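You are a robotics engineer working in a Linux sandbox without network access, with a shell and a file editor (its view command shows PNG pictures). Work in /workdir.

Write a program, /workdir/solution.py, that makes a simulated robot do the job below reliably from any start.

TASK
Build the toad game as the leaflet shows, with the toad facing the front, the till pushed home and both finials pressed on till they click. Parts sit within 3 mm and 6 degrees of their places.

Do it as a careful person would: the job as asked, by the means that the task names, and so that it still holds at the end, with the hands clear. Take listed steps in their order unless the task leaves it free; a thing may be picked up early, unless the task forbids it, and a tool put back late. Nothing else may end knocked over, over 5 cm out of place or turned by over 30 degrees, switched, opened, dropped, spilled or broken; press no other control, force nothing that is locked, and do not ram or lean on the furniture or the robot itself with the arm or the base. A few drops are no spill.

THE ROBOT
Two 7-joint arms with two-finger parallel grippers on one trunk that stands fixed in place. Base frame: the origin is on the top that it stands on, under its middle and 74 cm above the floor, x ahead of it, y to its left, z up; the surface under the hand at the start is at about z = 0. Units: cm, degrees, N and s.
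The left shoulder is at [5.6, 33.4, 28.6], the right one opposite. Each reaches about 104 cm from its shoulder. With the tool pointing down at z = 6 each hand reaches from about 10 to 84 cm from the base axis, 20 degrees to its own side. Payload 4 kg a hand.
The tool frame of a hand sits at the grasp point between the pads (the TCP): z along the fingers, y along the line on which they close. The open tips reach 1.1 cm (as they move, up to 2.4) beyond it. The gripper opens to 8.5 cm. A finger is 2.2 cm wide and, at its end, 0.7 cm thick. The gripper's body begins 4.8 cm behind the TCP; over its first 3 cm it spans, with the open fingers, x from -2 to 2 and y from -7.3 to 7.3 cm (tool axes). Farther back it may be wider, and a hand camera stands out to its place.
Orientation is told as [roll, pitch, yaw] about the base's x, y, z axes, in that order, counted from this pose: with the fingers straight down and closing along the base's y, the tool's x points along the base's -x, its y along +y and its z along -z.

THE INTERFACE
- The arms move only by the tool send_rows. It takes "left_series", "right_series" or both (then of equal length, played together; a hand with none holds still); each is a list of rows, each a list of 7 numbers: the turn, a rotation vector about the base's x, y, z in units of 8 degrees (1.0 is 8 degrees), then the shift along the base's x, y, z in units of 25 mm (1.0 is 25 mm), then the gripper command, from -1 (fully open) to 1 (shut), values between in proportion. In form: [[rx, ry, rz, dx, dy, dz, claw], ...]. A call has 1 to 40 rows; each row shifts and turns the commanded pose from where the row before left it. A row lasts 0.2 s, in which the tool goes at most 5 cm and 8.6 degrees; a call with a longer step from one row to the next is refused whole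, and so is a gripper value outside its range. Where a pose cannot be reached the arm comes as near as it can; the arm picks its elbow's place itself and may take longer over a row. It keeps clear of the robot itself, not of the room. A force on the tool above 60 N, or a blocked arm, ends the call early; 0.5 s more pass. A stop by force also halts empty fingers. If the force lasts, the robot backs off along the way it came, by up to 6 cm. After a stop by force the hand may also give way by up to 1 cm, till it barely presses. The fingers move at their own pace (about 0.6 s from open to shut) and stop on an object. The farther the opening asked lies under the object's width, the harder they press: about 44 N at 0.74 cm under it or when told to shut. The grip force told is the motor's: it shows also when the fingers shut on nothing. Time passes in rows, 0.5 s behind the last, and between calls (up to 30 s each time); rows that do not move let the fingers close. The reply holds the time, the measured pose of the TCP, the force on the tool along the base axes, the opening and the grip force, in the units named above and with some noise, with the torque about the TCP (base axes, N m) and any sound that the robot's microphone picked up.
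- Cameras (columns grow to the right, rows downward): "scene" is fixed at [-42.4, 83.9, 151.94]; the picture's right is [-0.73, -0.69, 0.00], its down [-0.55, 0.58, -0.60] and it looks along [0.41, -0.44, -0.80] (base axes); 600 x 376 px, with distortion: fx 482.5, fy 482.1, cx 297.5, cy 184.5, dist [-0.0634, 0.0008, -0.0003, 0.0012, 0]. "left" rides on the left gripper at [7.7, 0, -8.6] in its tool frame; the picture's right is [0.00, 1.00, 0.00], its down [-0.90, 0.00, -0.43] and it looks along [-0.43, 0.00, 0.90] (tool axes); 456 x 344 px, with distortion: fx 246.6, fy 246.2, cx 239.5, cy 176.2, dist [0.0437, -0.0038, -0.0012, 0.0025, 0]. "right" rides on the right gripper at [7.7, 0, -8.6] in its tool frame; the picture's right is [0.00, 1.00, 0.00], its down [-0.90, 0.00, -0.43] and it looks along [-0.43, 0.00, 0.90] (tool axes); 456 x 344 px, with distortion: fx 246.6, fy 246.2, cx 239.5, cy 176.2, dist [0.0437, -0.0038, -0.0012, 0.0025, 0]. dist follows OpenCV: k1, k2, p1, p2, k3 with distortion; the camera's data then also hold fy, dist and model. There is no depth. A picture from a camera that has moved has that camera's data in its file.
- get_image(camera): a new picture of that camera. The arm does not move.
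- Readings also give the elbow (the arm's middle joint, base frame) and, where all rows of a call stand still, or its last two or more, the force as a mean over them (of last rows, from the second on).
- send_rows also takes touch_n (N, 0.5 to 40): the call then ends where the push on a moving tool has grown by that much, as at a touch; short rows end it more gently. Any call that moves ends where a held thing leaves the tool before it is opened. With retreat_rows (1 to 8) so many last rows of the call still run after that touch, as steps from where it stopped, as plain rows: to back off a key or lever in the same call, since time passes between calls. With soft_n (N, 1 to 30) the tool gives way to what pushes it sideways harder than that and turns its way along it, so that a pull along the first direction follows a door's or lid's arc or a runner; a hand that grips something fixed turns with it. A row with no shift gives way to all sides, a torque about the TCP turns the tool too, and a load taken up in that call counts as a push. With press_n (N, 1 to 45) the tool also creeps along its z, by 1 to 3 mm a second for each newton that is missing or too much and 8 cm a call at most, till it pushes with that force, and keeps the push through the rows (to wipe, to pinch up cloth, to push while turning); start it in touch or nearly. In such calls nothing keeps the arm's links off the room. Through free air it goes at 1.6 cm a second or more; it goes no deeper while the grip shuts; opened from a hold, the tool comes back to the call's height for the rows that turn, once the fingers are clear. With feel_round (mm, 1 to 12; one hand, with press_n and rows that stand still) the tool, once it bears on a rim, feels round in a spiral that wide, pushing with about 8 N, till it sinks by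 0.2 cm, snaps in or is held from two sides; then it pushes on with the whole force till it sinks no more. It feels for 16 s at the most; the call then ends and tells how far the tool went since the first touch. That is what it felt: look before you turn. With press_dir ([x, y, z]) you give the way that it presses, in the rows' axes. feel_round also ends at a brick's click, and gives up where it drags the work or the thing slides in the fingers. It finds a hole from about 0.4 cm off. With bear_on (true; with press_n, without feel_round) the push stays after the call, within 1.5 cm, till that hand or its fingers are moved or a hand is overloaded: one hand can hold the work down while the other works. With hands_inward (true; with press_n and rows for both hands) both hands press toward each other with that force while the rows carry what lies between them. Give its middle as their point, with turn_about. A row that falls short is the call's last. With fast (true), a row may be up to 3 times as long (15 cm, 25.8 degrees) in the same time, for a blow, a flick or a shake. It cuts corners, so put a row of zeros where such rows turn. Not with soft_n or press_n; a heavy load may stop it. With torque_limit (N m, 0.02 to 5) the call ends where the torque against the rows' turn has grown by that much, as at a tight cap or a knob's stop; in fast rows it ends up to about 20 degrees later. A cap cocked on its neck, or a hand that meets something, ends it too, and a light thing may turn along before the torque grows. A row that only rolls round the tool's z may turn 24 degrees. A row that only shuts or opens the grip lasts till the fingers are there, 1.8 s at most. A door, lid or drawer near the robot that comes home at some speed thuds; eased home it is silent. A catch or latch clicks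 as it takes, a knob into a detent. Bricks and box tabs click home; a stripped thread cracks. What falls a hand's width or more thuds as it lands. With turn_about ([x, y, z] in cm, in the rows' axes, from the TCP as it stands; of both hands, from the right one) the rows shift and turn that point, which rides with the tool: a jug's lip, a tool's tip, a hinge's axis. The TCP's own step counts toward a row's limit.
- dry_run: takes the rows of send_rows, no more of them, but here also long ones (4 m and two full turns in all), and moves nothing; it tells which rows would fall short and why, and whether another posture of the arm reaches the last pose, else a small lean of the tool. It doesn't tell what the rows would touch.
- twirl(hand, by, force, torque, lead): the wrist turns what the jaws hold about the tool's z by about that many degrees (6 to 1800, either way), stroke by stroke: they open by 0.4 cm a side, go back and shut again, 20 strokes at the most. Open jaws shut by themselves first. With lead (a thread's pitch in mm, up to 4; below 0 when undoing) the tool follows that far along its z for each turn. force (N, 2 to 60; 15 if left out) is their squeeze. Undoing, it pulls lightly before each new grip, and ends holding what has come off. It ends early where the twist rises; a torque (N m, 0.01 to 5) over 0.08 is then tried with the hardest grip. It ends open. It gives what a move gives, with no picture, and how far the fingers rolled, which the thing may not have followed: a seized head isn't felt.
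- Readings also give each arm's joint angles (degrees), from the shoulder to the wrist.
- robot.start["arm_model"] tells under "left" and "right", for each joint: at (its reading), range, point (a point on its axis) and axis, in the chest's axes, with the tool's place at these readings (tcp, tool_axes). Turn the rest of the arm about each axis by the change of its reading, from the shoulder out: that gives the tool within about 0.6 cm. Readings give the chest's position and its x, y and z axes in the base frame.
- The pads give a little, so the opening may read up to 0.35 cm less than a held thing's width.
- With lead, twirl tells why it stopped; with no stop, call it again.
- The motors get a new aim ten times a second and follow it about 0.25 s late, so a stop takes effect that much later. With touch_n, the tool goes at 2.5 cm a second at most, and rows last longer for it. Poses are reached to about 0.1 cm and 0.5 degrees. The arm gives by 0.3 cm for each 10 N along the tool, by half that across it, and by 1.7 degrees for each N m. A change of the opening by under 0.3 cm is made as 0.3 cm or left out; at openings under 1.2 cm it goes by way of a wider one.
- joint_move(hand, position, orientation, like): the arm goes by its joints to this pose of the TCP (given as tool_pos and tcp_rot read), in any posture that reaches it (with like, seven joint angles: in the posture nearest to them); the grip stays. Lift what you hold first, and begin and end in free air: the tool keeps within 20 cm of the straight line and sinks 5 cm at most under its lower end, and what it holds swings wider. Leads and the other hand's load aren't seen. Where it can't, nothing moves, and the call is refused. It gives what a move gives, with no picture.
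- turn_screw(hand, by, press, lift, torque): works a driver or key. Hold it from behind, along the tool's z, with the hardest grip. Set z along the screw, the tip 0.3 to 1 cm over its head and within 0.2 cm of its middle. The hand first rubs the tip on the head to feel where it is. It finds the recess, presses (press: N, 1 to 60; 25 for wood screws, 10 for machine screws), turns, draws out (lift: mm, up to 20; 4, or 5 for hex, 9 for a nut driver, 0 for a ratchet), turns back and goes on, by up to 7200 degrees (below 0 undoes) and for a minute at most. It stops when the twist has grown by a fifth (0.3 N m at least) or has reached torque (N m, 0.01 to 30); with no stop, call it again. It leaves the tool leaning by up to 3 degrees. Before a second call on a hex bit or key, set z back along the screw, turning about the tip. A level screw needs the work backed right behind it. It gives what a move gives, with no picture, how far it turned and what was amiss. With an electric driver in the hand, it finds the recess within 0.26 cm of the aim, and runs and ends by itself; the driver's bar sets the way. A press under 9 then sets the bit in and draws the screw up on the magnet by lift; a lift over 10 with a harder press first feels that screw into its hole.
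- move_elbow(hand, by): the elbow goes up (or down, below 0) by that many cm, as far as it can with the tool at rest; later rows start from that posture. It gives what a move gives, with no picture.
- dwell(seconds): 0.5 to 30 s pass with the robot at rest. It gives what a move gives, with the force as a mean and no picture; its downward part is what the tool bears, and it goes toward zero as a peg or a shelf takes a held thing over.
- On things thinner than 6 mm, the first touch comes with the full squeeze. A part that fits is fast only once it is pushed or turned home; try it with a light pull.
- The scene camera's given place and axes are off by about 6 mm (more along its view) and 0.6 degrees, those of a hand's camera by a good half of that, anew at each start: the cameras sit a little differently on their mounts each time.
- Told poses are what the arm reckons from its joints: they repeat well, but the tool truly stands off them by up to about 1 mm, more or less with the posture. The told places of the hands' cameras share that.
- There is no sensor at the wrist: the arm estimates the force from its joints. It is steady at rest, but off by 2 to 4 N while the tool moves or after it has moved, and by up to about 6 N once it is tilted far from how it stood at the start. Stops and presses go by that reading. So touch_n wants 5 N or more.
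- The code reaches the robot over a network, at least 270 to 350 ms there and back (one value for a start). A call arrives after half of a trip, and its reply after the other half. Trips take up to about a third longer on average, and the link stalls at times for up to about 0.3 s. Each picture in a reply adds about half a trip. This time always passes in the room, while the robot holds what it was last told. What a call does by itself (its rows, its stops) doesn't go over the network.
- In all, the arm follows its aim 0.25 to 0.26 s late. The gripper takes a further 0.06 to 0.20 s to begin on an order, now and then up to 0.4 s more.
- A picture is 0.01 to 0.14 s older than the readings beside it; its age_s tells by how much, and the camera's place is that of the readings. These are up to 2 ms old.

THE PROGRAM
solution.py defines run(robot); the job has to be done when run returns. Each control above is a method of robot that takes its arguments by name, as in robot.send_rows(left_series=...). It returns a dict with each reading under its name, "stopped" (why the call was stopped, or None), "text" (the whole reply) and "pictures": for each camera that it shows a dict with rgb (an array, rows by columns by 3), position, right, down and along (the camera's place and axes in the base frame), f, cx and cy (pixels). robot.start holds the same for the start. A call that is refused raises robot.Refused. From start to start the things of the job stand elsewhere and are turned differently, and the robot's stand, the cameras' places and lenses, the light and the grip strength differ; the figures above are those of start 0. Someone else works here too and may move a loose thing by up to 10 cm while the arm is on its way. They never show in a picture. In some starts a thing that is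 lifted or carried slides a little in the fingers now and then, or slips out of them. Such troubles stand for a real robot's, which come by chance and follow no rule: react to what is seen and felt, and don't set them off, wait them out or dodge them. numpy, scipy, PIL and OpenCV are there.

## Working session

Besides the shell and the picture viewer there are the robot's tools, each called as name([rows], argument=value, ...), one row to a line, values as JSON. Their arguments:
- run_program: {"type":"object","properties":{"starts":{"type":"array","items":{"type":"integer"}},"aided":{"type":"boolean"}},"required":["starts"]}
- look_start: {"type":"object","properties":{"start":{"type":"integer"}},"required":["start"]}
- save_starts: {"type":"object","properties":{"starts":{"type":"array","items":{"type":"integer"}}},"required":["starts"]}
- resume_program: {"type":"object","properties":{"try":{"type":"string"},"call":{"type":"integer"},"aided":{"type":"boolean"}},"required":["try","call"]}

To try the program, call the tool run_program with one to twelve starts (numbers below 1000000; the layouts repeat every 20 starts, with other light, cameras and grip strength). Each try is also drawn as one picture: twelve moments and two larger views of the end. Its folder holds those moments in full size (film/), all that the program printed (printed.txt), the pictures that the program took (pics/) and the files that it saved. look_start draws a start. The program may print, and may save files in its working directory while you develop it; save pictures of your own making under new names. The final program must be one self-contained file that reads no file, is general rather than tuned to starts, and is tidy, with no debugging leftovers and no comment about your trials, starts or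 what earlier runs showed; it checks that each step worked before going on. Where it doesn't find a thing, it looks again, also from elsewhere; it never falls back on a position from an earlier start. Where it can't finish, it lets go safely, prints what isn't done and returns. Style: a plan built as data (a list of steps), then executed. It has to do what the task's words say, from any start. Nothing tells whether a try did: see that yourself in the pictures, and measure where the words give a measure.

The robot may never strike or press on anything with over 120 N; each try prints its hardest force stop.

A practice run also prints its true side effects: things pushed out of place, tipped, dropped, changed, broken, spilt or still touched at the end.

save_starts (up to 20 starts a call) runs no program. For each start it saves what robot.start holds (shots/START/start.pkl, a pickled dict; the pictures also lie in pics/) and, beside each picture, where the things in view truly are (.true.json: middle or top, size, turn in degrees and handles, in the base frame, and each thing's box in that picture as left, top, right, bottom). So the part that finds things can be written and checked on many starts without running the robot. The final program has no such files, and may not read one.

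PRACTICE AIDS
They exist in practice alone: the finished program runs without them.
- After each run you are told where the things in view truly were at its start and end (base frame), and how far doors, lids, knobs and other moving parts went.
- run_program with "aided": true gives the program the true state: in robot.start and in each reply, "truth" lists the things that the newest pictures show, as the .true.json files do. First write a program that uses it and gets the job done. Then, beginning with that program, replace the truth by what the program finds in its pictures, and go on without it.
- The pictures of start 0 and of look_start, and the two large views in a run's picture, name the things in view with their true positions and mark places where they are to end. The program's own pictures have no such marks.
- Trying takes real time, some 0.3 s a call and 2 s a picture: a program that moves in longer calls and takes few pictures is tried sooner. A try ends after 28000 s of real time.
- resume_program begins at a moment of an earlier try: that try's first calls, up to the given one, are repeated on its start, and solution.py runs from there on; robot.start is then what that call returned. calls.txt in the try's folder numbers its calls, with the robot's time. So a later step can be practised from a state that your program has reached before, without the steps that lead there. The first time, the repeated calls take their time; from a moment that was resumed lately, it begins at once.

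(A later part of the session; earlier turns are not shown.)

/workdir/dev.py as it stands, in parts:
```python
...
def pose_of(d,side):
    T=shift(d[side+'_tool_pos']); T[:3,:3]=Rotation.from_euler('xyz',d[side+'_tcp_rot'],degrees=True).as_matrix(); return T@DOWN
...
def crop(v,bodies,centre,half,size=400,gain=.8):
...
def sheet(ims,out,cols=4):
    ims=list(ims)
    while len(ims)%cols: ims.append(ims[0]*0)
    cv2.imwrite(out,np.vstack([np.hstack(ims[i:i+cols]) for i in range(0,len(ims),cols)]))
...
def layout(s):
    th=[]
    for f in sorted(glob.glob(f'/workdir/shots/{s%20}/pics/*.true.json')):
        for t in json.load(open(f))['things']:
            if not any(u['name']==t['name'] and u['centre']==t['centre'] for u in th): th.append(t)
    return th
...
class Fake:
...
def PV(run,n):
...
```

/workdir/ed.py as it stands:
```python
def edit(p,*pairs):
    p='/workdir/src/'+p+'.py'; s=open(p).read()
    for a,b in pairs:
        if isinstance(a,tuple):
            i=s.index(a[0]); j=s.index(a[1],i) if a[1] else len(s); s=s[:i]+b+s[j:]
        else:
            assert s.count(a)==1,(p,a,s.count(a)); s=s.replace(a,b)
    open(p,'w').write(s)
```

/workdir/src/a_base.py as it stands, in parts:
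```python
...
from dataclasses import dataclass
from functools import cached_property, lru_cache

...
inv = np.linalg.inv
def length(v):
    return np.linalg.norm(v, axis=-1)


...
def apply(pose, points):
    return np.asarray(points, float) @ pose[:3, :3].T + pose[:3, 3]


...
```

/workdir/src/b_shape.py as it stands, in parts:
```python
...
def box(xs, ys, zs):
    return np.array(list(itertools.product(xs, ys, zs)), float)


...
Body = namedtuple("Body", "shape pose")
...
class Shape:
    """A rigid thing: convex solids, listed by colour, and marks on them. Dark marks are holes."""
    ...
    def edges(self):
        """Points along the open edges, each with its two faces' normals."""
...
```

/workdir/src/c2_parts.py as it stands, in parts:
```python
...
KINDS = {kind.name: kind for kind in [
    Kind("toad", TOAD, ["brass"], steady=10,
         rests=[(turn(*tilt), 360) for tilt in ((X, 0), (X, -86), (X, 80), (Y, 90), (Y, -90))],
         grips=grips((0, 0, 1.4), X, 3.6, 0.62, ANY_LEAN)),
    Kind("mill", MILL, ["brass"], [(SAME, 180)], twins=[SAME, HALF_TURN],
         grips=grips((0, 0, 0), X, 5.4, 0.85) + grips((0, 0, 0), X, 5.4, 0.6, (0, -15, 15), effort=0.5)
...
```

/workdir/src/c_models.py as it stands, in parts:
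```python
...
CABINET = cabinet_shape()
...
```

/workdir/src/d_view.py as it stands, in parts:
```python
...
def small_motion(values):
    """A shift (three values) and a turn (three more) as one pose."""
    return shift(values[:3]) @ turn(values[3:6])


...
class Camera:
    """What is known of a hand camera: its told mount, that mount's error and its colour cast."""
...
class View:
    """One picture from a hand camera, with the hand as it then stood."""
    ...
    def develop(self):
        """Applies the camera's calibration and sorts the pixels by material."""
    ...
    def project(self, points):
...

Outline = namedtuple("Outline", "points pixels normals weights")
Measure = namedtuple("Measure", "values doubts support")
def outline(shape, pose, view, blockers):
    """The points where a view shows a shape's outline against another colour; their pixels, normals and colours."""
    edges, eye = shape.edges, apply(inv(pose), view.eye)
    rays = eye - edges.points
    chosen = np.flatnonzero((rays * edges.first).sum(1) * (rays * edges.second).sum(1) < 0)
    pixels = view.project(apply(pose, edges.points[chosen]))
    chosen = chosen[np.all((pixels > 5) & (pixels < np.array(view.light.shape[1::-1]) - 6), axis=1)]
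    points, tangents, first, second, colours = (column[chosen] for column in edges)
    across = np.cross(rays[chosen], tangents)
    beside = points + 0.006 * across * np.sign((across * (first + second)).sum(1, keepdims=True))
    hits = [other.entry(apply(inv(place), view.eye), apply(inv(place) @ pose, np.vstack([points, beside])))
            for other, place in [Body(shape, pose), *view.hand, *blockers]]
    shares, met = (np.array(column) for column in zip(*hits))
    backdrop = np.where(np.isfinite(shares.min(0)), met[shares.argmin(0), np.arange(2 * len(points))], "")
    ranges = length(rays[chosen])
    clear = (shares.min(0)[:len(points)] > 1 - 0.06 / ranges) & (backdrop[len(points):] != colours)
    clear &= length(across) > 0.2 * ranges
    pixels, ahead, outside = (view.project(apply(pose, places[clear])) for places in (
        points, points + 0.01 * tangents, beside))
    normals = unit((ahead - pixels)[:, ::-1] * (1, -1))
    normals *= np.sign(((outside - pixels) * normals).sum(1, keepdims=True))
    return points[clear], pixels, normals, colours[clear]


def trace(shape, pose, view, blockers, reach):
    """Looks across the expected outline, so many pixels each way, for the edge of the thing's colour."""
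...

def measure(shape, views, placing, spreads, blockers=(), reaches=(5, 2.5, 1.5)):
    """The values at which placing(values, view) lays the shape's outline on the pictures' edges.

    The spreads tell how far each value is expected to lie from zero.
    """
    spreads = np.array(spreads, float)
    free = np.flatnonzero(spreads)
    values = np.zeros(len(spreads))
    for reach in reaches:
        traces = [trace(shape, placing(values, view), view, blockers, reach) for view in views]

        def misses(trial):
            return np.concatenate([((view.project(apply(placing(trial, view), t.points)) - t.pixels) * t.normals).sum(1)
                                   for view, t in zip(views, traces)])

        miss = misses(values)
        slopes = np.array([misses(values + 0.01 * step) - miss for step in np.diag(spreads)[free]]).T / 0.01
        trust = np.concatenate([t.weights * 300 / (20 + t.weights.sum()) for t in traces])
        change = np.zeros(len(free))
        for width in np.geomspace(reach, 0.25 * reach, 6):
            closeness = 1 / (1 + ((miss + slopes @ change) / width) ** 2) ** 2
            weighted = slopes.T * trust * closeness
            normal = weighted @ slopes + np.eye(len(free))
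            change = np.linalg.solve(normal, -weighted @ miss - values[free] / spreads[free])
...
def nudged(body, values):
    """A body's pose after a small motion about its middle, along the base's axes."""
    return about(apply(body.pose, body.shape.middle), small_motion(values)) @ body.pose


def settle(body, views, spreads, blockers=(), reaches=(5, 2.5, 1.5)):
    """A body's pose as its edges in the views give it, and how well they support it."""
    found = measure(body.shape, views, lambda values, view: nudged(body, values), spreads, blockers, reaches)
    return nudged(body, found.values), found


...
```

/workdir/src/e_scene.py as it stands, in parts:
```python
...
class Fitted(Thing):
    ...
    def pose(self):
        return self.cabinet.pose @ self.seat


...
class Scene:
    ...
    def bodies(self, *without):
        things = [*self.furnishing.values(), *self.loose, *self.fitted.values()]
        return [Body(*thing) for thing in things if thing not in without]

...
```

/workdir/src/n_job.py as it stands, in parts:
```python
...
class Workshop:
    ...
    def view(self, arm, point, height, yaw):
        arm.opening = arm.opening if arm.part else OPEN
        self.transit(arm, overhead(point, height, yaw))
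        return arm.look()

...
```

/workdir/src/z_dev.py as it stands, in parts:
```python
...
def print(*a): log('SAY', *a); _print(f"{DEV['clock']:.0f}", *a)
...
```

View /workdir/tmp/a.png

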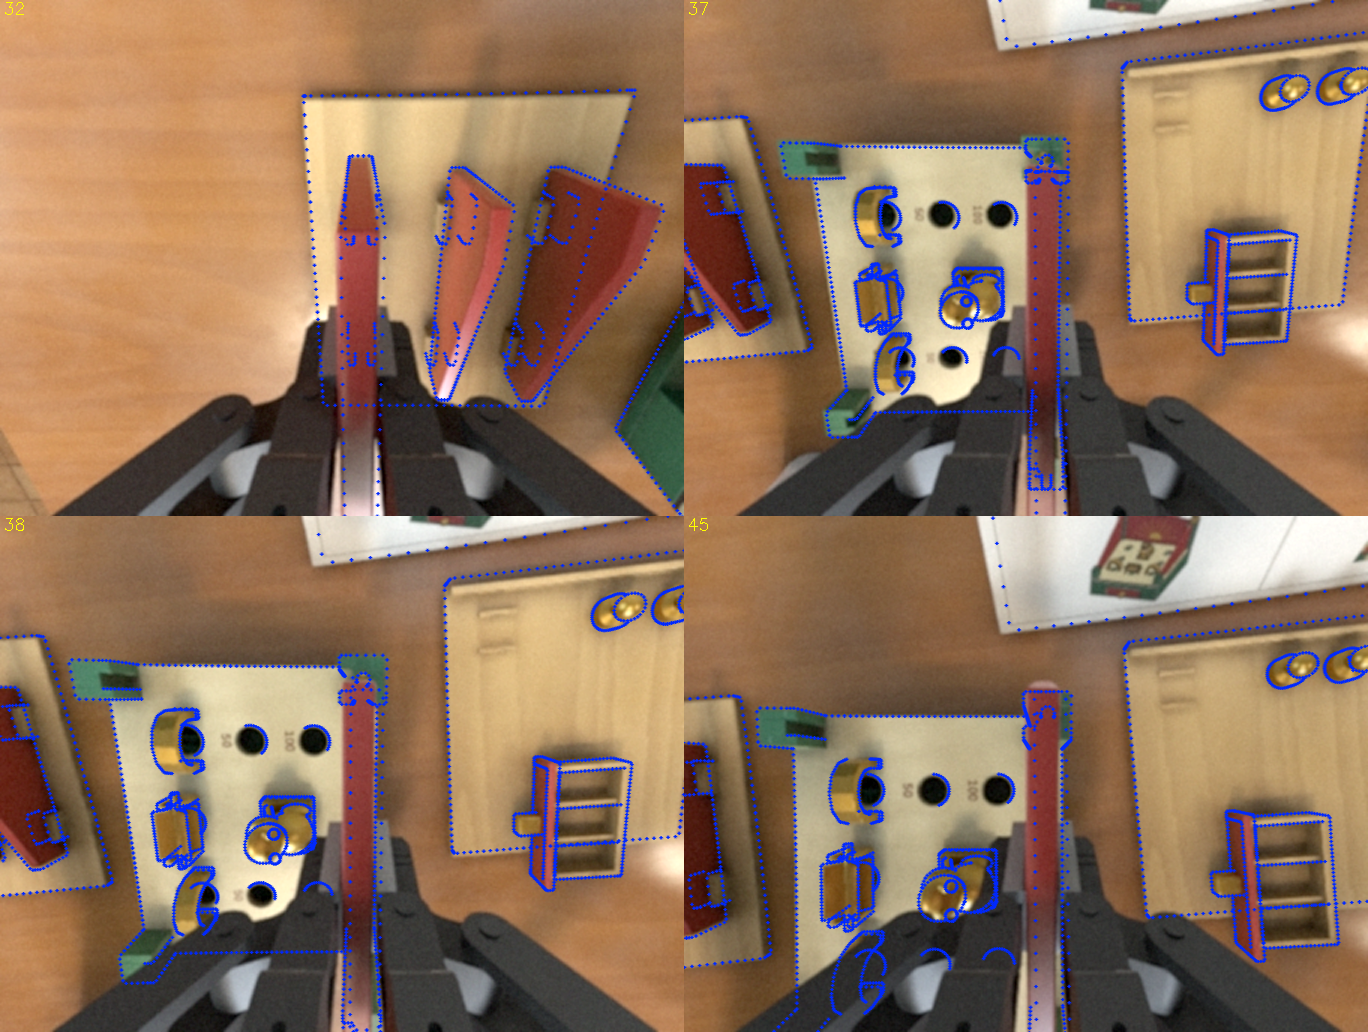

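```bash
cd /workdir && awk '/======== right bridge/{f=1} f' runs/011_start1/log.txt | grep -v track_cabinet | cut -c1-170 | head -52; grep -h -A3 '"back wall"' shots/0/pics/000_left.true.json | head -5; python - <<'E'
from dev import *
for t in layout(0): print(t['name'],t['size'])
E
```

```text
255#138    install ======== right bridge True (1.6s)
268#140 r transit<park 50 [32.96 -50.13 35.96] e [0.04 0.13 0.04] 0.3 F [-2 -1 -0] g 8.51 q [-5 0 27 97 0 83 -147] 
272#141 l transit<pick_up 13 [37.90 39.33 14.07] e [-0.03 0.04 -0.02] 0.5 F [1 -0 -1] g 8.51 q [-13 17 -2 122 1 41 10] 
272#142 LOOK 31 l pick_up<fetch 
272#142    measure back wall refine<confirm [-0.06 -0.00 0.02] sup 0.73
274#143 l set_fingers<pick_up 1 [37.94 39.32 14.11] e [-0.06 0.03 -0.05] 0.4 F [1 -0 -1] g 2.37 
275#144 l close_in<pick_up 2 [37.79 39.38 12.10] e [0.02 -0.01 0.02] 0.5 F [1 0 -0] g 2.37 
277#145 l close_in<pick_up 2 [37.81 39.37 12.15] e [-0.00 0.00 -0.03] 0.4 F [0 -0 -0] g 2.41 
278#146 l close_in<pick_up 2 [37.83 39.38 12.13] e [-0.02 -0.01 -0.01] 0.4 F [2 -0 0] g 2.41 
280#147 l close_in<pick_up 2 [37.79 39.38 12.12] e [0.02 -0.01 -0.00] 0.4 F [1 -0 -1] g 2.41 
283#148 l feel<pick_up 13 [37.79 39.44 5.99] e [0.02 -0.07 0.06] 0.4 F [1 -1 0] g 2.37 
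285#149 l set_fingers<pick_up 1 [37.80 39.44 6.01] e [-0.00 -0.03 0.01] 0.4 F [1 -0 1] g 0.81 
286#150 l pick_up<fetch 4 [37.74 39.41 8.52] e [0.06 0.01 -0.01] 0.4 F [0 -2 -1] g 0.81 
288#151 l pick_up<fetch 4 [37.78 39.39 13.53] e [-0.01 0.03 -0.01] 0.4 F [-0 -1 -2] g 0.81 
288#152 LOOK 32 l pick_up<fetch true-est [0.01 -0.02 -0.02] tilt 0/0.2 yaw 0.0/0.2
288#152    held back wall moved [-0.22 -0.15 0.09] [0.0 1.3 0.3] sup 0.86 true-est [0.08 -0.12 -0.13] tilt 0/1.1 yaw 0.0/-0.1 (0.3s)
292#153 l transit<slide_down 11 [40.79 19.22 23.92] e [0.01 0.01 0.08] 0.4 F [1 0 -1] g 0.81 q [11 14 -12 103 3 63 -28] 
292#154 LOOK 33 l sight<slide_down true-est [0.22 0.20 -0.16] tilt 1/0.3 yaw 4.0/3.8
292#154    held back wall moved [0.02 -0.01 -0.07] [0.1 -0.2 0.0] sup 0.85 true-est [0.06 -0.06 -0.01] tilt 1/0.4 yaw 4.0/3.9 (0.5s)
295#155 l feel<slide_down 6 [40.67 19.04 21.10] e [0.03 -0.07 0.05] 0.4 F [1 -1 -1] g 0.81 
295#156 LOOK 34 l sight<slide_down true-est [0.23 0.13 -0.11] tilt 1/0.1 yaw 4.0/3.8
295#156    held back wall moved [0.02 0.02 -0.03] [-0.0 -0.4 -0.2] sup 0.84 true-est [0.06 -0.15 -0.05] tilt 1/0.3 yaw 4.0/4.0 (0.5s)
298#157 l close_in<slide_down 1 [40.70 18.98 20.51] e [-0.02 -0.01 -0.02] 0.6 F [0 -1 -0] g 0.81 
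299#158 l close_in<slide_down 2 [40.66 18.95 20.53] e [0.02 0.02 -0.04] 0.2 F [0 -1 -2] g 0.81 
300#159 l feel<slide_down 3 [40.63 18.97 20.23] e [0.05 -0.00 -0.89] 0.2 F [-1 -1 -1] g 0.81 TOUCH
302#160 l feel<slide_down 3 [40.67 18.94 20.18] e [0.01 0.03 -0.84] 0.2 F [-1 -2 -1] g 0.81 TOUCH
302#161 LOOK 35 l sight<slide_down true-est [0.20 0.14 -0.03] tilt 0/0.2 yaw 4.0/3.5
302#161    held back wall moved [-0.02 -0.00 -0.01] [-0.0 0.2 0.0] sup 0.85 true-est [0.13 -0.12 -0.01] tilt 0/0.3 yaw 4.0/3.5 (0.5s)
302#161    short_by 8.03 7.97 8.09 
302#161    short_by 8.03 7.97 8.09 
304#162 l slide_down<deliver 2 [40.65 18.95 21.20] e [0.02 -0.01 0.01] 0.1 F [2 -1 -2] g 0.81 
305#163 l feel<slide_down 1 [40.64 18.95 21.16] e [0.05 -0.01 -0.04] 0.2 F [2 -1 -2] g 0.81 
305#164 LOOK 36 l sight<slide_down true-est [0.16 0.15 0.09] tilt 0/0.2 yaw 4.0/3.4
305#164    held back wall moved [0.00 -0.00 0.03] [0.1 0.2 0.0] sup 0.83 true-est [0.05 -0.09 0.07] tilt 0/0.3 yaw 4.0/3.5 (0.5s)
307#165 l close_in<slide_down 1 [40.66 18.94 20.49] e [0.01 0.02 -0.01] 0.3 F [2 -2 -1] g 0.81 
309#166 l feel<slide_down 3 [40.64 18.94 20.19] e [0.03 0.02 -0.86] 0.3 F [0 -1 -1] g 0.81 TOUCH
310#167 l feel<slide_down 3 [40.66 18.95 20.18] e [0.01 0.01 -0.85] 0.1 F [1 -2 -1] g 0.81 TOUCH
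310#168 LOOK 37 l sight<slide_down true-est [0.24 0.16 -0.01] tilt 0/0.1 yaw 4.0/3.4
310#168    held back wall moved [-0.01 -0.02 -0.03] [-0.1 0.4 0.2] sup 0.87 true-est [0.11 -0.07 0.05] tilt 0/0.4 yaw 4.0/3.3 (0.5s)
310#168    short_by 8.08 8.02 8.15 
310#168    short_by 8.08 8.02 8.15 
313#169 l slide_down<deliver 2 [40.66 18.94 21.12] e [0.00 0.01 0.04] 0.1 F [1 -2 -3] g 0.81 
314#170 l feel<slide_down 1 [40.78 18.91 21.08] e [-0.06 0.02 -0.01] 0.4 F [1 -2 -1] g 0.81 
314#171 LOOK 38 l sight<slide_down true-est [0.14 0.10 0.06] tilt 0/0.2 yaw 4.0/3.8
314#171    held back wall moved [0.00 0.00 0.03] [0.1 0.1 -0.0] sup 0.87 true-est [0.09 -0.12 0.04] tilt 0/0.0 yaw 4.0/3.8 (0.5s)
316#172 l close_in<slide_down 1 [40.77 18.91 20.44] e [-0.01 0.02 0.00] 0.4 F [0 -2 -0] g 0.81 
317#173 l close_in<slide_down 2 [40.75 18.95 20.49] e [0.01 -0.02 -0.05] 0.4 F [-0 -1 -0] g 0.81 
319#174 l feel<slide_down 3 [40.73 18.90 20.18] e [0.03 0.03 -0.89] 0.5 F [-0 -2 -0] g 0.81 TOUCH
320#175 l feel<slide_down 3 [40.75 18.93 20.18] e [0.01 0.00 -0.89] 0.3 F [-0 -1 -1] g 0.81 TOUCH
320#176 LOOK 39 l sight<slide_down true-est [0.17 0.13 0.05] tilt 0/0.2 yaw 4.0/3.7
320#176    held back wall moved [-0.02 0.01 0.01] [-0.1 0.4 -0.1] sup 0.89 true-est [0.07 -0.12 0.03] tilt 0/0.2 yaw 4.0/3.8 (0.5s)
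320#176    short_by 8.09 8.05 8.13 
{"time_s": 0.0, "things": [{"name": "toad game cabinet", "centre": [30.1, 14.0, 7.9], "size": [22.0, 18.0, 15.8], "yaw": 175.0, "tilt": 0, "foot_top_z": [0.0, 15.8], "box": [75, -7, 239, 135]}, {"name": "back wall", "centre": [34.0, 44.5, 5.0], "size": [18.8, 0.8, 8.3], "yaw": 0.0, "tilt": 0, "foot_top_z": [0.8, 9.1], "box": [351, -9, 419, 143]}, {"name": "side wall", "centre": [34.0, 39.0, 4.6], "size": [14.8, 0.8, 7.6], "yaw": 0.0, "tilt": 0, "foot_top_z": [0.8, 8.4], "box": [322, 17, 351, 130]}, {"name": "side wall", "centre": [34.0, 33.5, 4.6], "size": [14.8, 0.8, 7.6], "yaw": 0.0, "tilt": 0, "foot_top_z": [0.8, 8.4], "box": [291, 17, 311, 129]}, {"name": "brass toad", "centre": [35.9, -7.6, 3.5], "size": [3.6, 4.3, 5.4], "yaw": 39.0, "tilt": 0, "foot_top_z": [0.8, 6.2], "box": [16, 65, 68, 99]}, {"name": "brass mill", "centre": [42.5, -6.0, 1.9], "size": [5.4, 2.9, 2.9], "yaw": -90.0, "tilt": 45, "foot_top_z": [-0.2, 3.9], "box": [52, 117, 80, 132]}, {"name": "brass bridge", "centre": [36.7, -13.2, 2.7], "size": [4.2, 1.4, 3.8], "yaw": 0.0, "tilt": 0, "foot_top_z": [0.8, 4.6], "box": [-2, 73, 27, 102]}, {"name": "brass bridge", "centre": [36.7, -18.4, 2.7], "size": [4.2, 1.4, 3.8], "yaw": 0.0, "tilt": 0, "foot_top_z": [0.8, 4.6]}, {"name": "score till", "centre": [26.4, -11.4, 2.3], "size": [11.2, 8.6, 3.0], "yaw": 179.0, "tilt": 0, "foot_top_z": [0.8, 3.8], "box": [-4, -10, 32, 56]}, {"name": "brass finial", "centre": [43.0, -14.5, 2.4], "size": [2.4, 2.4, 3.2], "yaw": -90.0, "tilt": 0, "foot_top_z": [0.8, 4.0], "box": [6, 118, 32, 133]}, {"name": "brass finial", "centre": [43.0, -19.0, 2.4], "size": [2.4, 2.4, 3.2], "yaw": -90.0, "tilt": 0, "foot_top_z": [0.8, 4.0], "box": [-1, 118, 6, 131]}, {"name": "toad game leaflet", "centre":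 [58.9, -12.5, 13.3], "size": [42.0, 19.3, 26.5], "yaw": -88.0, "tilt": 0, "foot_top_z": [0.0, 26.5], "box": [-3, 154, 173, 343]}, {"name": "brass parts board", "centre": [34.5, -12.0, 1.0], "size": [20.0, 23.0, 2.0], "yaw": -90.0, "tilt": 0, "foot_top_z": [0.0, 2.0], "box": [-4, -10, 102, 142]}, {"name": "wall board rack", "centre": [34.0, 39.0, 1.1], "size": [17.0, 22.0, 2.2], "yaw": -90.0, "tilt": 0, "foot_top_z": [0.0, 2.2], "box": [275, -8, 405, 138]}]}
toad game cabinet [22.0, 18.0, 15.8]
back wall [18.8, 0.8, 8.3]
side wall [14.8, 0.8, 7.6]
side wall [14.8, 0.8, 7.6]
brass toad [3.6, 4.3, 5.4]
brass mill [5.4, 2.9, 2.9]
brass bridge [4.2, 1.4, 3.8]
brass bridge [4.2, 1.4, 3.8]
score till [11.2, 8.6, 3.0]
brass finial [2.4, 2.4, 3.2]
brass finial [2.4, 2.4, 3.2]
toad game leaflet [42.0, 19.3, 26.5]
brass parts board [20.0, 23.0, 2.0]
wall board rack [17.0, 22.0, 2.2]
```

```bash
cd /workdir && cat > t10.py <<'E'
from dev import *
run=sys.argv[1]; ims=[]
cands=[]
for n in range(3,40):
    try: v=PV(run,n)
    except Exception: break
    if 'cabinet' not in v.scene.furnishing: continue
    C=v.scene.cabinet
    for sx in -1,1:
        p=apply(C,(9.9*sx,7.9,15)); uv=v.project(p); d=length(p-v.eye)
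        if 15<uv[0]<440 and 15<uv[1]<330 and v.open[int(uv[1]),int(uv[0])]>.5: cands.append((d,n,sx,v))
cands.sort(key=lambda c:c[0])
for d,n,sx,v in cands[:12]:
    cab=v.scene.furnishing['cabinet']; C,f=settle(cab,[v],(.3,.3,0,0,0,1.5),v.scene.bodies(cab),(7,3,1.5))
    g=np.linspace(-1.7,1.7,340); P=np.stack(np.meshgrid(sx*(9.9+g),7.9-g,15.0),-1)[:,:,0]
    im=cv2.remap(v.rgb,v.project(apply(C,P)).astype(np.float32),None,cv2.INTER_CUBIC)[...,::-1]
    im=np.ascontiguousarray((255*np.clip(im/max(1,np.percentile(im,99)),0,1)**.7).astype(np.uint8))
    for x,y in [(8.8,9),(11,9),(11,6.8),(8.8,6.8),(8.8,7.42),(8.8,8.38),(9.42,7.42),(9.42,8.38),(9.42,6.8),(10.38,6.8),(9.42,7.42),(10.38,7.42),(9.9,7.9)]:
        cv2.circle(im,(int((x-9.9+1.7)*100),int((7.9-y+1.7)*100)),2,(0,0,255),-1)
    e=apply(inv(C),v.eye); cv2.putText(im,f'{n} eye {sx*e[0]-9.9:.0f},{e[1]-7.9:.0f},{e[2]-15:.0f}',(3,14),0,.5,(0,255,255),1); ims.append(im)
sheet(ims,'tmp/a.png',4)
E
python t10.py 011_start1
```

```text
(no output)
```

View /workdir/tmp/a.png

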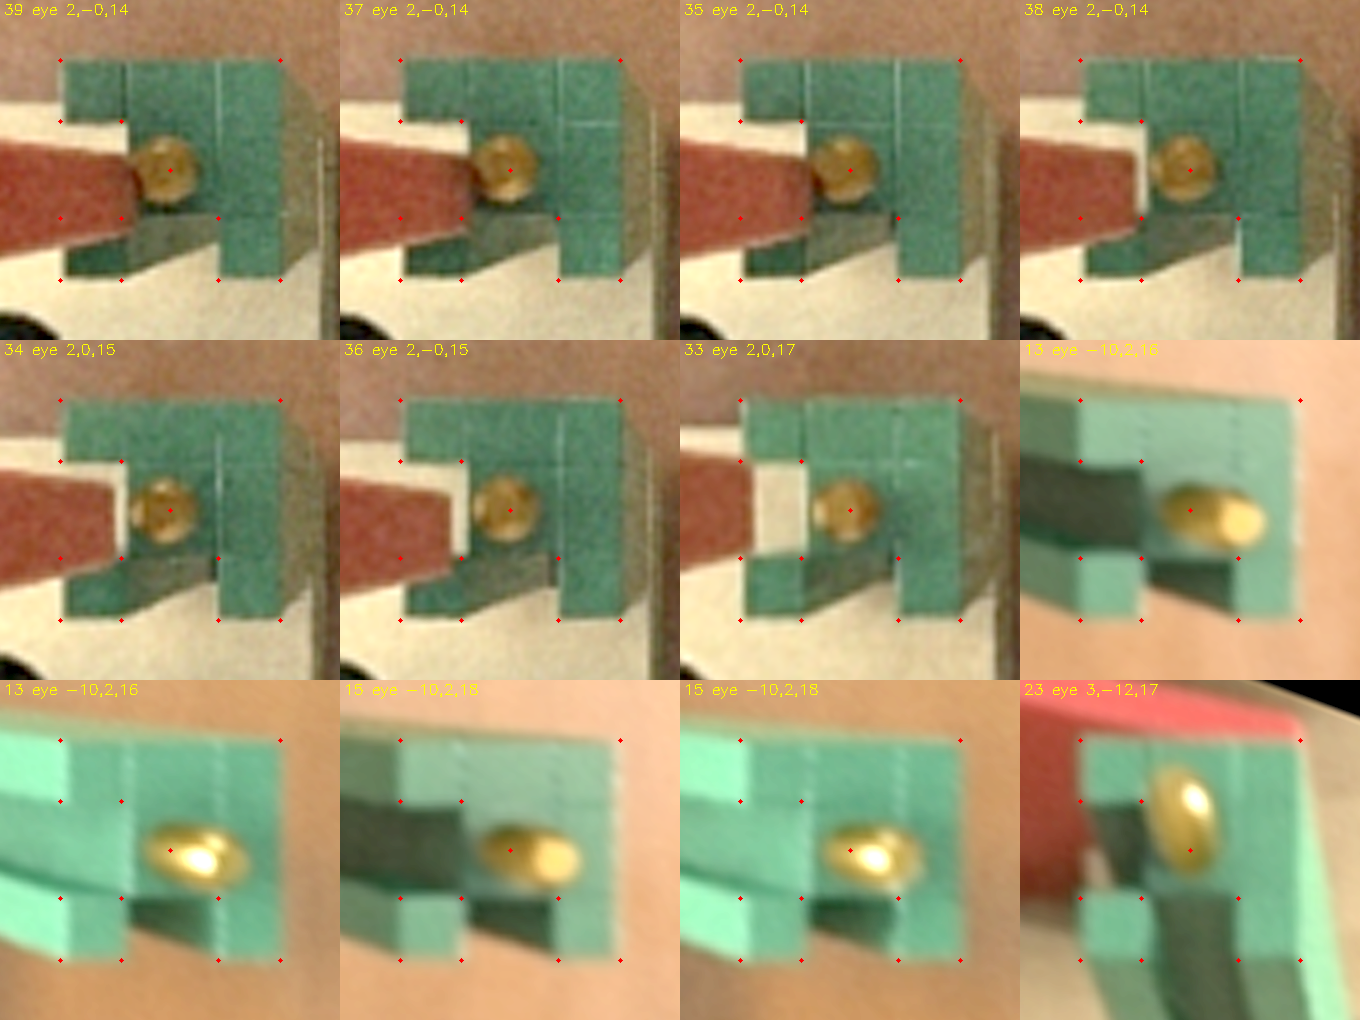

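```bash
cd /workdir && cat > t11.py <<'E'
from dev import *
run=sys.argv[1]; ims=[]
for n in eval(sys.argv[2]):
    v=PV(run,n); w=PV(run,n+1); name,g,_=w.d['held']; sh=KINDS[name].shape
    T=v.tool@inv(g); 
    ims.append(crop(v,[(sh,T),(CABINET,w.scene.cabinet)]+v.hand[:1],apply(v.tool,(4.5,0,1)),5,680))
sheet(ims,'tmp/a.png',2)
E
python t11.py 011_start1 "[34,38]"; grep calibrate runs/011_start1/log.txt | grep measure
```

```text
29#10    measure cabinet calibrate<calibrate [0.23 -0.45 0.00 0.00 0.00 0.35 -0.08 0.04 -0.00 0.00 -0.18 -0.20] sup 0.95
57#20    measure cabinet calibrate<calibrate [0.13 0.24 0.00 0.00 0.00 0.35 -0.06 0.26 0.04 -0.07 -0.10 0.32] sup 0.95
```

View /workdir/tmp/a.png

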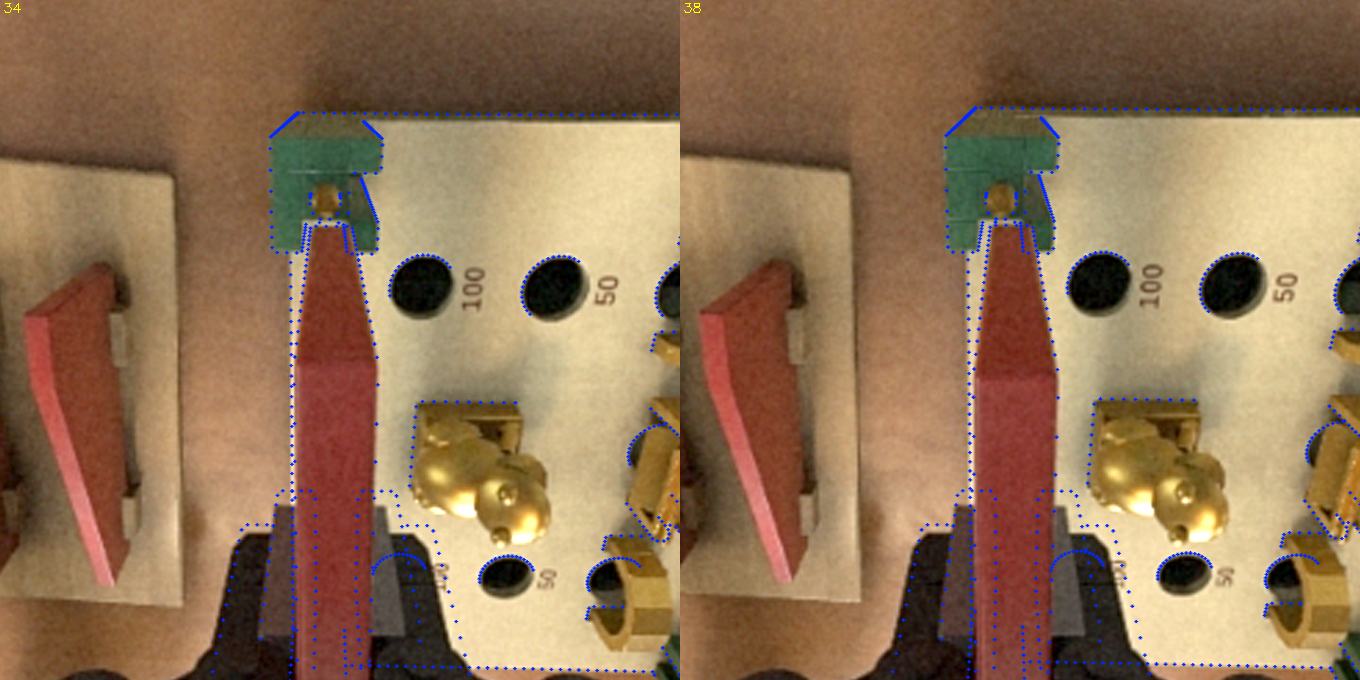

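```bash
cd /workdir && cat > t12.py <<'E'
from dev import *
ims=[]
for run,n in ('011_start1',3),('011_start0',8),('010_start4',4):
    v=PV(run,n); v.camera.error=PV(run,12 if n>5 else 6).camera.error; v.develop()
    for s in -1,1: ims.append(crop(v,v.hand[:1],apply(v.tool,(0.5,4.9*s,-0.5)),2.6,450,.6))
sheet([ims[i] for i in (0,2,4,1,3,5)],'tmp/a.png',3)
E
python t12.py
```

```text
(no output)
```

View /workdir/tmp/a.png

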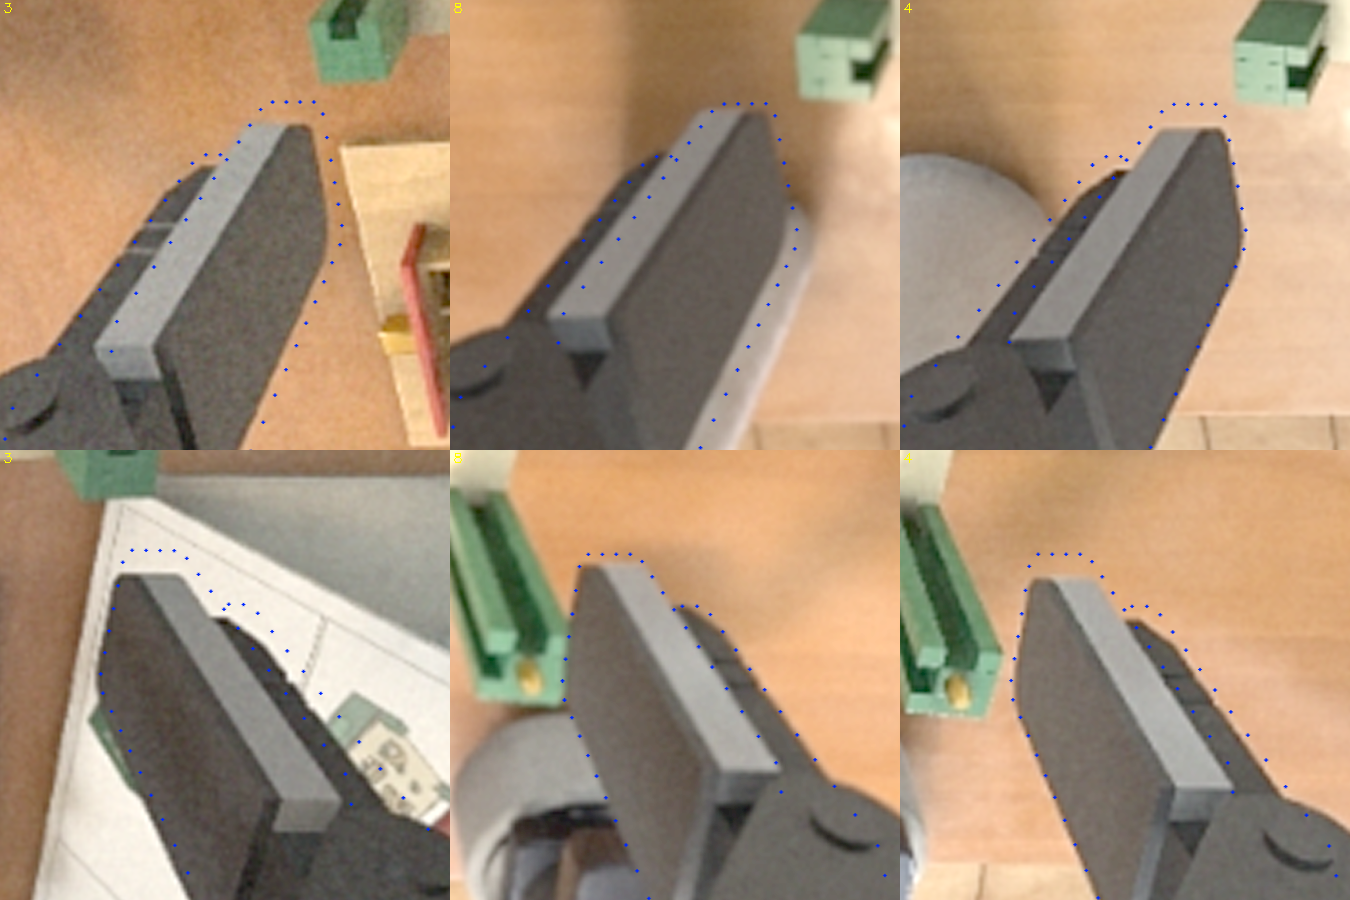

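```bash
cd /workdir && python - <<'E'
from ed import edit
edit('d_view',('LOOKS = {"tray": "wood", "paper": "grey", "rim": "cream"}','LOOKS = {"tray": "wood", "paper": "grey", "black": "grey", "rim": "cream"}'),
('        chance["tray"] =','        chance["black"] = chance["grey"] * np.clip(1.5 - brightness / 0.5, 0, 1)\n        chance["tray"] ='))
E
cat > t13.py <<'E'
from dev import *
def fingers(p,gap=8.53):
    tip,hw,di,th,fw,fo,ft=p; inner=gap/2+di
    f=[box((-hw,hw),(inner,inner+th),(tip-3.75,tip)),box((-fw,fw),(inner+.6,inner+fo),(tip-4.4,tip-ft))]
    return Shape(.2,black=[s*(1,k,1) for s in f for k in(-1,1)])
views=[]
for s in range(20):
    st=Fake(s).start
    for side in 'left','right':
        v=View(st['pictures'][side],Camera(st['pictures'][side],pose_of(st,side)),8.53); v.rgb=st['pictures'][side]['rgb']; v.name=f'{s}{side[0]}'; v.gap=st[side+'_finger_gap']; views.append(v)
p=np.array(eval(sys.argv[1]) if len(sys.argv)>1 else [1.0,1.1,0,.7,.8,1.3,.7])
sh=fingers(p); V=[]; res={}
for v in views:
    v.hand=[Body(sh,v.tool),v.hand[1]]
    def placing(values,view): return view.pose@inv(view.pose@small_motion(values))@view.tool
    f=measure(sh,[v],placing,[.25]*3+[.25]*3,(),(12,8,5,3,2,1.5)); V.append([*f.values,f.support]); v.T=placing(f.values,v)
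    v.hand=[Body(sh,v.T),Body(v.hand[1].shape,v.T)]
    t=trace(sh,v.T,v,(),2); miss=((t.pixels-v.project(apply(v.T,t.points)))*t.normals).sum(1)
    for q,m,w in zip(t.points,miss,t.weights): res.setdefault(tuple(np.round(q*(1,np.sign(q[1]),1),2)),[]).append((m,w))
V=np.array(V); print('mean',V.mean(0).round(3),'\nsd',V.std(0).round(3),V[:,6].min(), 'gaps',np.std([v.gap for v in views]))
for k in sorted(res):
    a=np.array(res[k])
    if len(a)>30: print(np.array(k),len(a),f'{np.median(a[:,0]):.2f} {np.median(np.abs(a[:,0]-np.median(a[:,0]))):.2f} w{a[:,1].mean():.2f}',end=' | ')
ims=[crop(v,[(sh,v.T)],apply(v.T,(0.5,4.9*s,-0.5)),2.6,450,.6) for s in(-1,1) for v in views[:3]]
sheet(ims,'tmp/a.png',3)
E
python t13.py
```

```text
mean [ 0.064  0.008 -0.109  0.023  0.041  0.096  0.462] 
sd [0.192 0.205 0.409 0.052 0.099 0.262 0.14 ] 0.15207302699331995 gaps 0.009096702699329932
[-1.1   4.26 -2.65] 56 -0.15 0.56 w0.29 | [-1.1   4.26 -2.45] 75 -0.13 0.40 w0.39 | [-1.1   4.26 -2.26] 78 -0.13 0.24 w0.41 | [-1.1   4.26 -2.06] 80 -0.08 0.32 w0.41 | [-1.1   4.26 -1.86] 80 -0.13 0.25 w0.42 | [-1.1   4.26 -1.66] 80 -0.09 0.23 w0.40 | [-1.1   4.26 -1.47] 80 -0.09 0.22 w0.48 | [-1.1   4.26 -1.27] 80 -0.11 0.26 w0.46 | [-1.1   4.26 -1.07] 80 -0.06 0.25 w0.49 | [-1.1   4.26 -0.88] 80 -0.13 0.33 w0.49 | [-1.1   4.26 -0.68] 80 -0.12 0.22 w0.52 | [-1.1   4.26 -0.48] 80 -0.19 0.27 w0.56 | [-1.1   4.26 -0.28] 80 -0.16 0.24 w0.58 | [-1.1   4.26 -0.09] 80 -0.16 0.26 w0.59 | [-1.1   4.26  0.11] 80 -0.20 0.23 w0.54 | [-1.1   4.26  0.31] 80 -0.12 0.20 w0.60 | [-1.1   4.26  0.51] 80 -0.22 0.23 w0.61 | [-1.1   4.26  0.7 ] 80 -0.41 0.32 w0.60 | [-1.1   4.26  0.9 ] 80 -0.79 0.40 w0.56 | [-1.    4.26  1.  ] 80 -0.41 0.56 w0.53 | [-0.8   4.26  1.  ] 80 0.22 0.70 w0.56 | [-0.6   4.26  1.  ] 80 0.10 0.69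 w0.49 | [-0.4   4.26  1.  ] 80 0.07 0.82 w0.47 | [-0.2   4.26  1.  ] 80 0.01 0.73 w0.45 | [0.   4.26 1.  ] 80 0.06 0.53 w0.46 | [0.2  4.26 1.  ] 80 0.07 0.52 w0.50 | [0.4  4.26 1.  ] 80 0.01 0.54 w0.48 | [0.6  4.26 1.  ] 80 0.11 0.45 w0.51 | [0.8  4.26 1.  ] 80 -0.35 0.91 w0.40 | [0.8 5.3 0.3] 80 -0.73 1.35 w0.49 | [0.8  5.48 0.3 ] 80 -0.36 0.86 w0.57 | [ 0.8   5.56 -1.45] 76 0.06 0.22 w0.77 | [ 0.8   5.56 -1.24] 80 -0.07 0.37 w0.74 | [ 0.8   5.56 -1.04] 80 0.02 0.21 w0.78 | [ 0.8   5.56 -0.83] 80 -0.02 0.37 w0.78 | [ 0.8   5.56 -0.62] 80 0.01 0.28 w0.75 | [ 0.8   5.56 -0.42] 80 0.06 0.29 w0.74 | [ 0.8   5.56 -0.21] 80 0.04 0.35 w0.74 | [ 0.8   5.56 -0.01] 80 -0.50 0.75 w0.74 | [0.8  5.56 0.2 ] 80 -0.56 0.87 w0.61 | [1.   4.26 1.  ] 80 -0.79 0.96 w0.25 | [1.1  4.35 1.  ] 80 0.04 0.73 w0.41 | [1.1  4.53 1.  ] 80 -0.46 0.97 w0.52 | [1.1 4.7 1. ] 80 -0.00 0.63 w0.51 | [1.1  4.88 1.  ] 80 -0.16 0.69 w0.48 | [ 1.1   4.96 -0.09] 80 -0.40 0.37 w0.56 | [1.1  4.96 0.11] 80 -0.43 0.45 w0.71 | [1.1  4.96 0.31] 80 -0.39 0.32 w0.72 | [1.1  4.96 0.51] 80 -0.41 0.37 w0.75 | [1.1  4.96 0.7 ] 80 -0.50 0.44 w0.77 | [1.1  4.96 0.9 ] 80 -0.47 0.78 w0.51 | 
```

View /workdir/tmp/a.png

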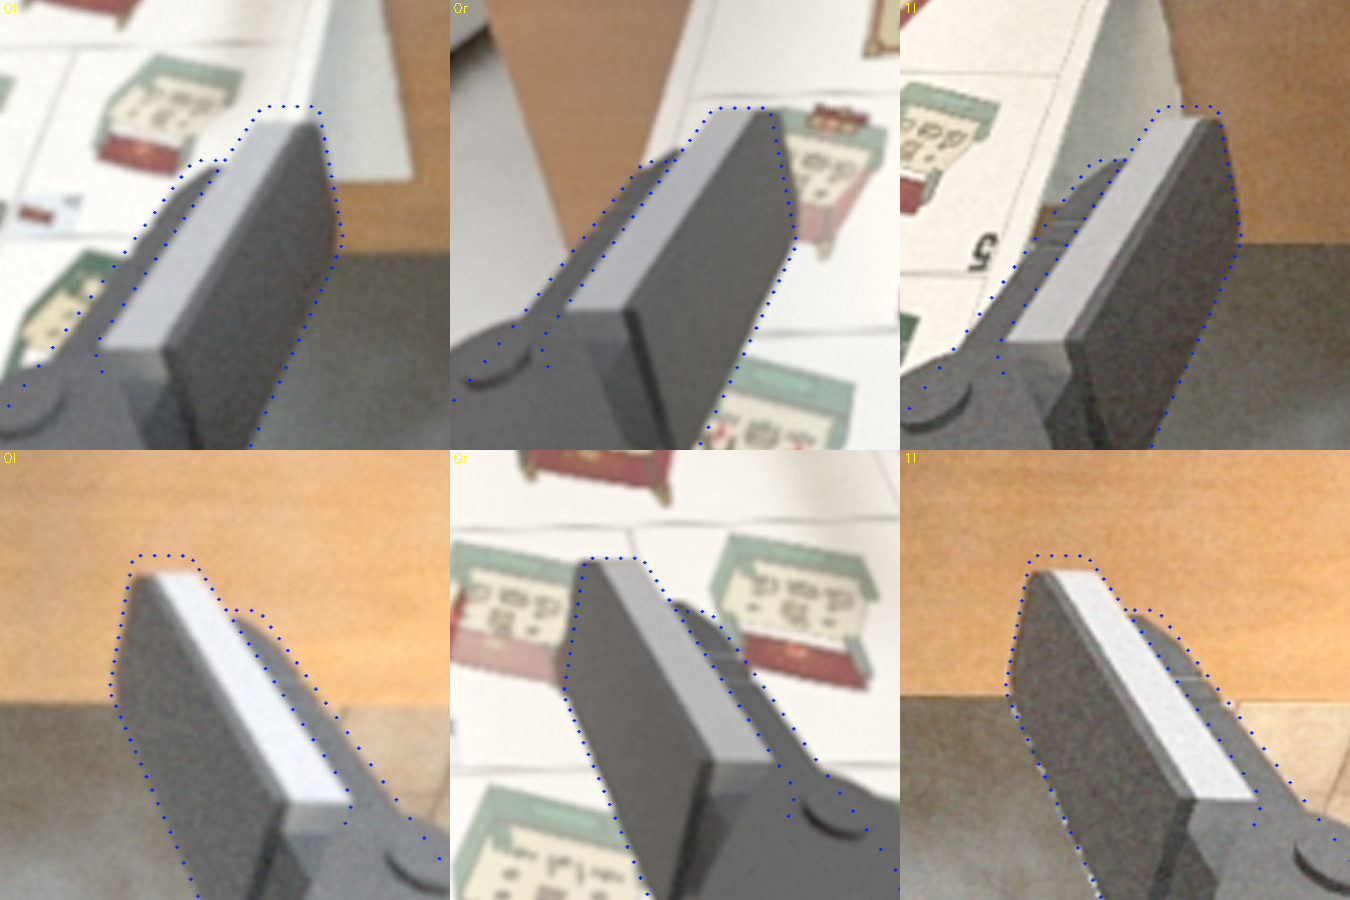

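```bash
cd /workdir && python - <<'E'
from ed import edit
edit('d_view',('"black": "grey", ','"pad": "grey", '),
('        chance["black"] = chance["grey"] * np.clip(1.5 - brightness / 0.5, 0, 1)\n',
 '''        darkest = cv2.erode(cv2.blur(brightness, (3, 3)), np.ones((25, 25), np.uint8))
        chance["pad"] = (0.3 + 0.7 * chance["grey"]) / (1 + (1.8 * darkest / brightness) ** 6)
'''),
('Outline = namedtuple("Outline", "points pixels normals weights")',
 '''# A shape in a view. Its pose is placing(values), for the values that are to be measured.
Sighting = namedtuple("Sighting", "shape view placing blockers")
Outline = namedtuple("Outline", "points pixels normals weights")'''),
('[Body(shape, pose), *view.hand, *blockers]','[Body(shape, pose), *blockers]'),
(('def measure(shape','        miss = misses(values)'),'''def measure(sightings, spreads, reaches=(5, 2.5, 1.5)):
    """The values at which the shapes' outlines lie on the pictures' edges.

    The spreads tell how far each value is expected to lie from zero.
    """
    spreads = np.array(spreads, float)
    free = np.flatnonzero(spreads)
    values = np.zeros(len(spreads))
    for reach in reaches:
        traces = [trace(shape, placing(values), view, blockers, reach) for shape, view, placing, blockers in sightings]

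        def misses(trial):
            return np.concatenate([((s.view.project(apply(s.placing(trial), t.points)) - t.pixels) * t.normals).sum(1)
                                   for s, t in zip(sightings, traces)])

'''),
('''    found = measure(body.shape, views, lambda values, view: nudged(body, values), spreads, blockers, reaches)
''','''    found = measure([Sighting(body.shape, view, partial(nudged, body), [*view.hand, *blockers]) for view in views],
                    spreads, reaches)
'''))
edit('a_base',('cached_property, lru_cache','cached_property, lru_cache, partial'))
E
cat > t13.py <<'E'
from dev import *
def pads(p):
    x,y0,y1,z0,z1=p
    return Shape(.2,pad=[box((x-.01,x),(k*y0,k*y1),(z0,z1)) for k in(-1,1)])
views=[]
for s in range(20):
    st=Fake(s).start
    for side in 'left','right':
        v=View(st['pictures'][side],Camera(st['pictures'][side],pose_of(st,side)),8.53); v.rgb=st['pictures'][side]['rgb']; v.name=f'{s}{side[0]}'; v.gap=st[side+'_finger_gap']; views.append(v)
p=np.array(eval(sys.argv[1]) if len(sys.argv)>1 else [1.1,4.39,4.98,-2.8,0.9])
sh=pads(p); V=[]; res={}
for v in views:
    placing=lambda values: v.pose@inv(v.pose@small_motion(values))@v.tool
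    f=measure([Sighting(sh,v,placing,())],[.25]*3+[.25]*3,(14,9,6,3,2,1.5)); V.append([*f.values,f.support]); v.T=placing(f.values)
    t=trace(sh,v.T,v,(),2); miss=((t.pixels-v.project(apply(v.T,t.points)))*t.normals).sum(1)
    for q,m,w in zip(t.points,miss,t.weights):
        e='tip' if abs(q[2]-p[4])<.01 else 'base' if abs(q[2]-p[3])<.01 else ('in' if abs(abs(q[1])-p[1])<.01 else 'out')+('T' if q[2]>-1 else 'B')
        res.setdefault(e,[]).append((m,w))
V=np.array(V); print('mean',V.mean(0).round(3),'\nsd',V.std(0).round(3),np.sort(V[:,6])[:8].round(2))
for k in sorted(res):
    a=np.array(res[k]); print(k,len(a),f'{np.median(a[:,0]):.2f} {np.median(np.abs(a[:,0]-np.median(a[:,0]))):.2f} w{a[:,1].mean():.2f}',end=' | ')
o=np.argsort(V[:,6])
ims=[crop(v,[(sh,v.T)],apply(v.T,(0.5,4.9*s,-0.5)),2.6,340,.6) for s in(-1,1) for v in [views[i] for i in o[[0,1,2,20]]]]
sheet(ims,'tmp/a.png',4)
E
python t13.py
```

```text
mean [ 0.053  0.04  -0.116 -0.     0.049  0.024  0.337] 
sd [0.181 0.183 0.259 0.055 0.071 0.103 0.051] [0.16 0.24 0.26 0.26 0.27 0.28 0.3  0.3 ]
base 320 0.07 0.63 w0.18 | inB 720 -0.15 1.84 w0.46 | inT 720 -1.74 0.29 w0.57 | outB 720 0.01 0.10 w0.82 | outT 720 -0.04 0.18 w0.59 | tip 320 -0.02 0.76 w0.32 | 
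```

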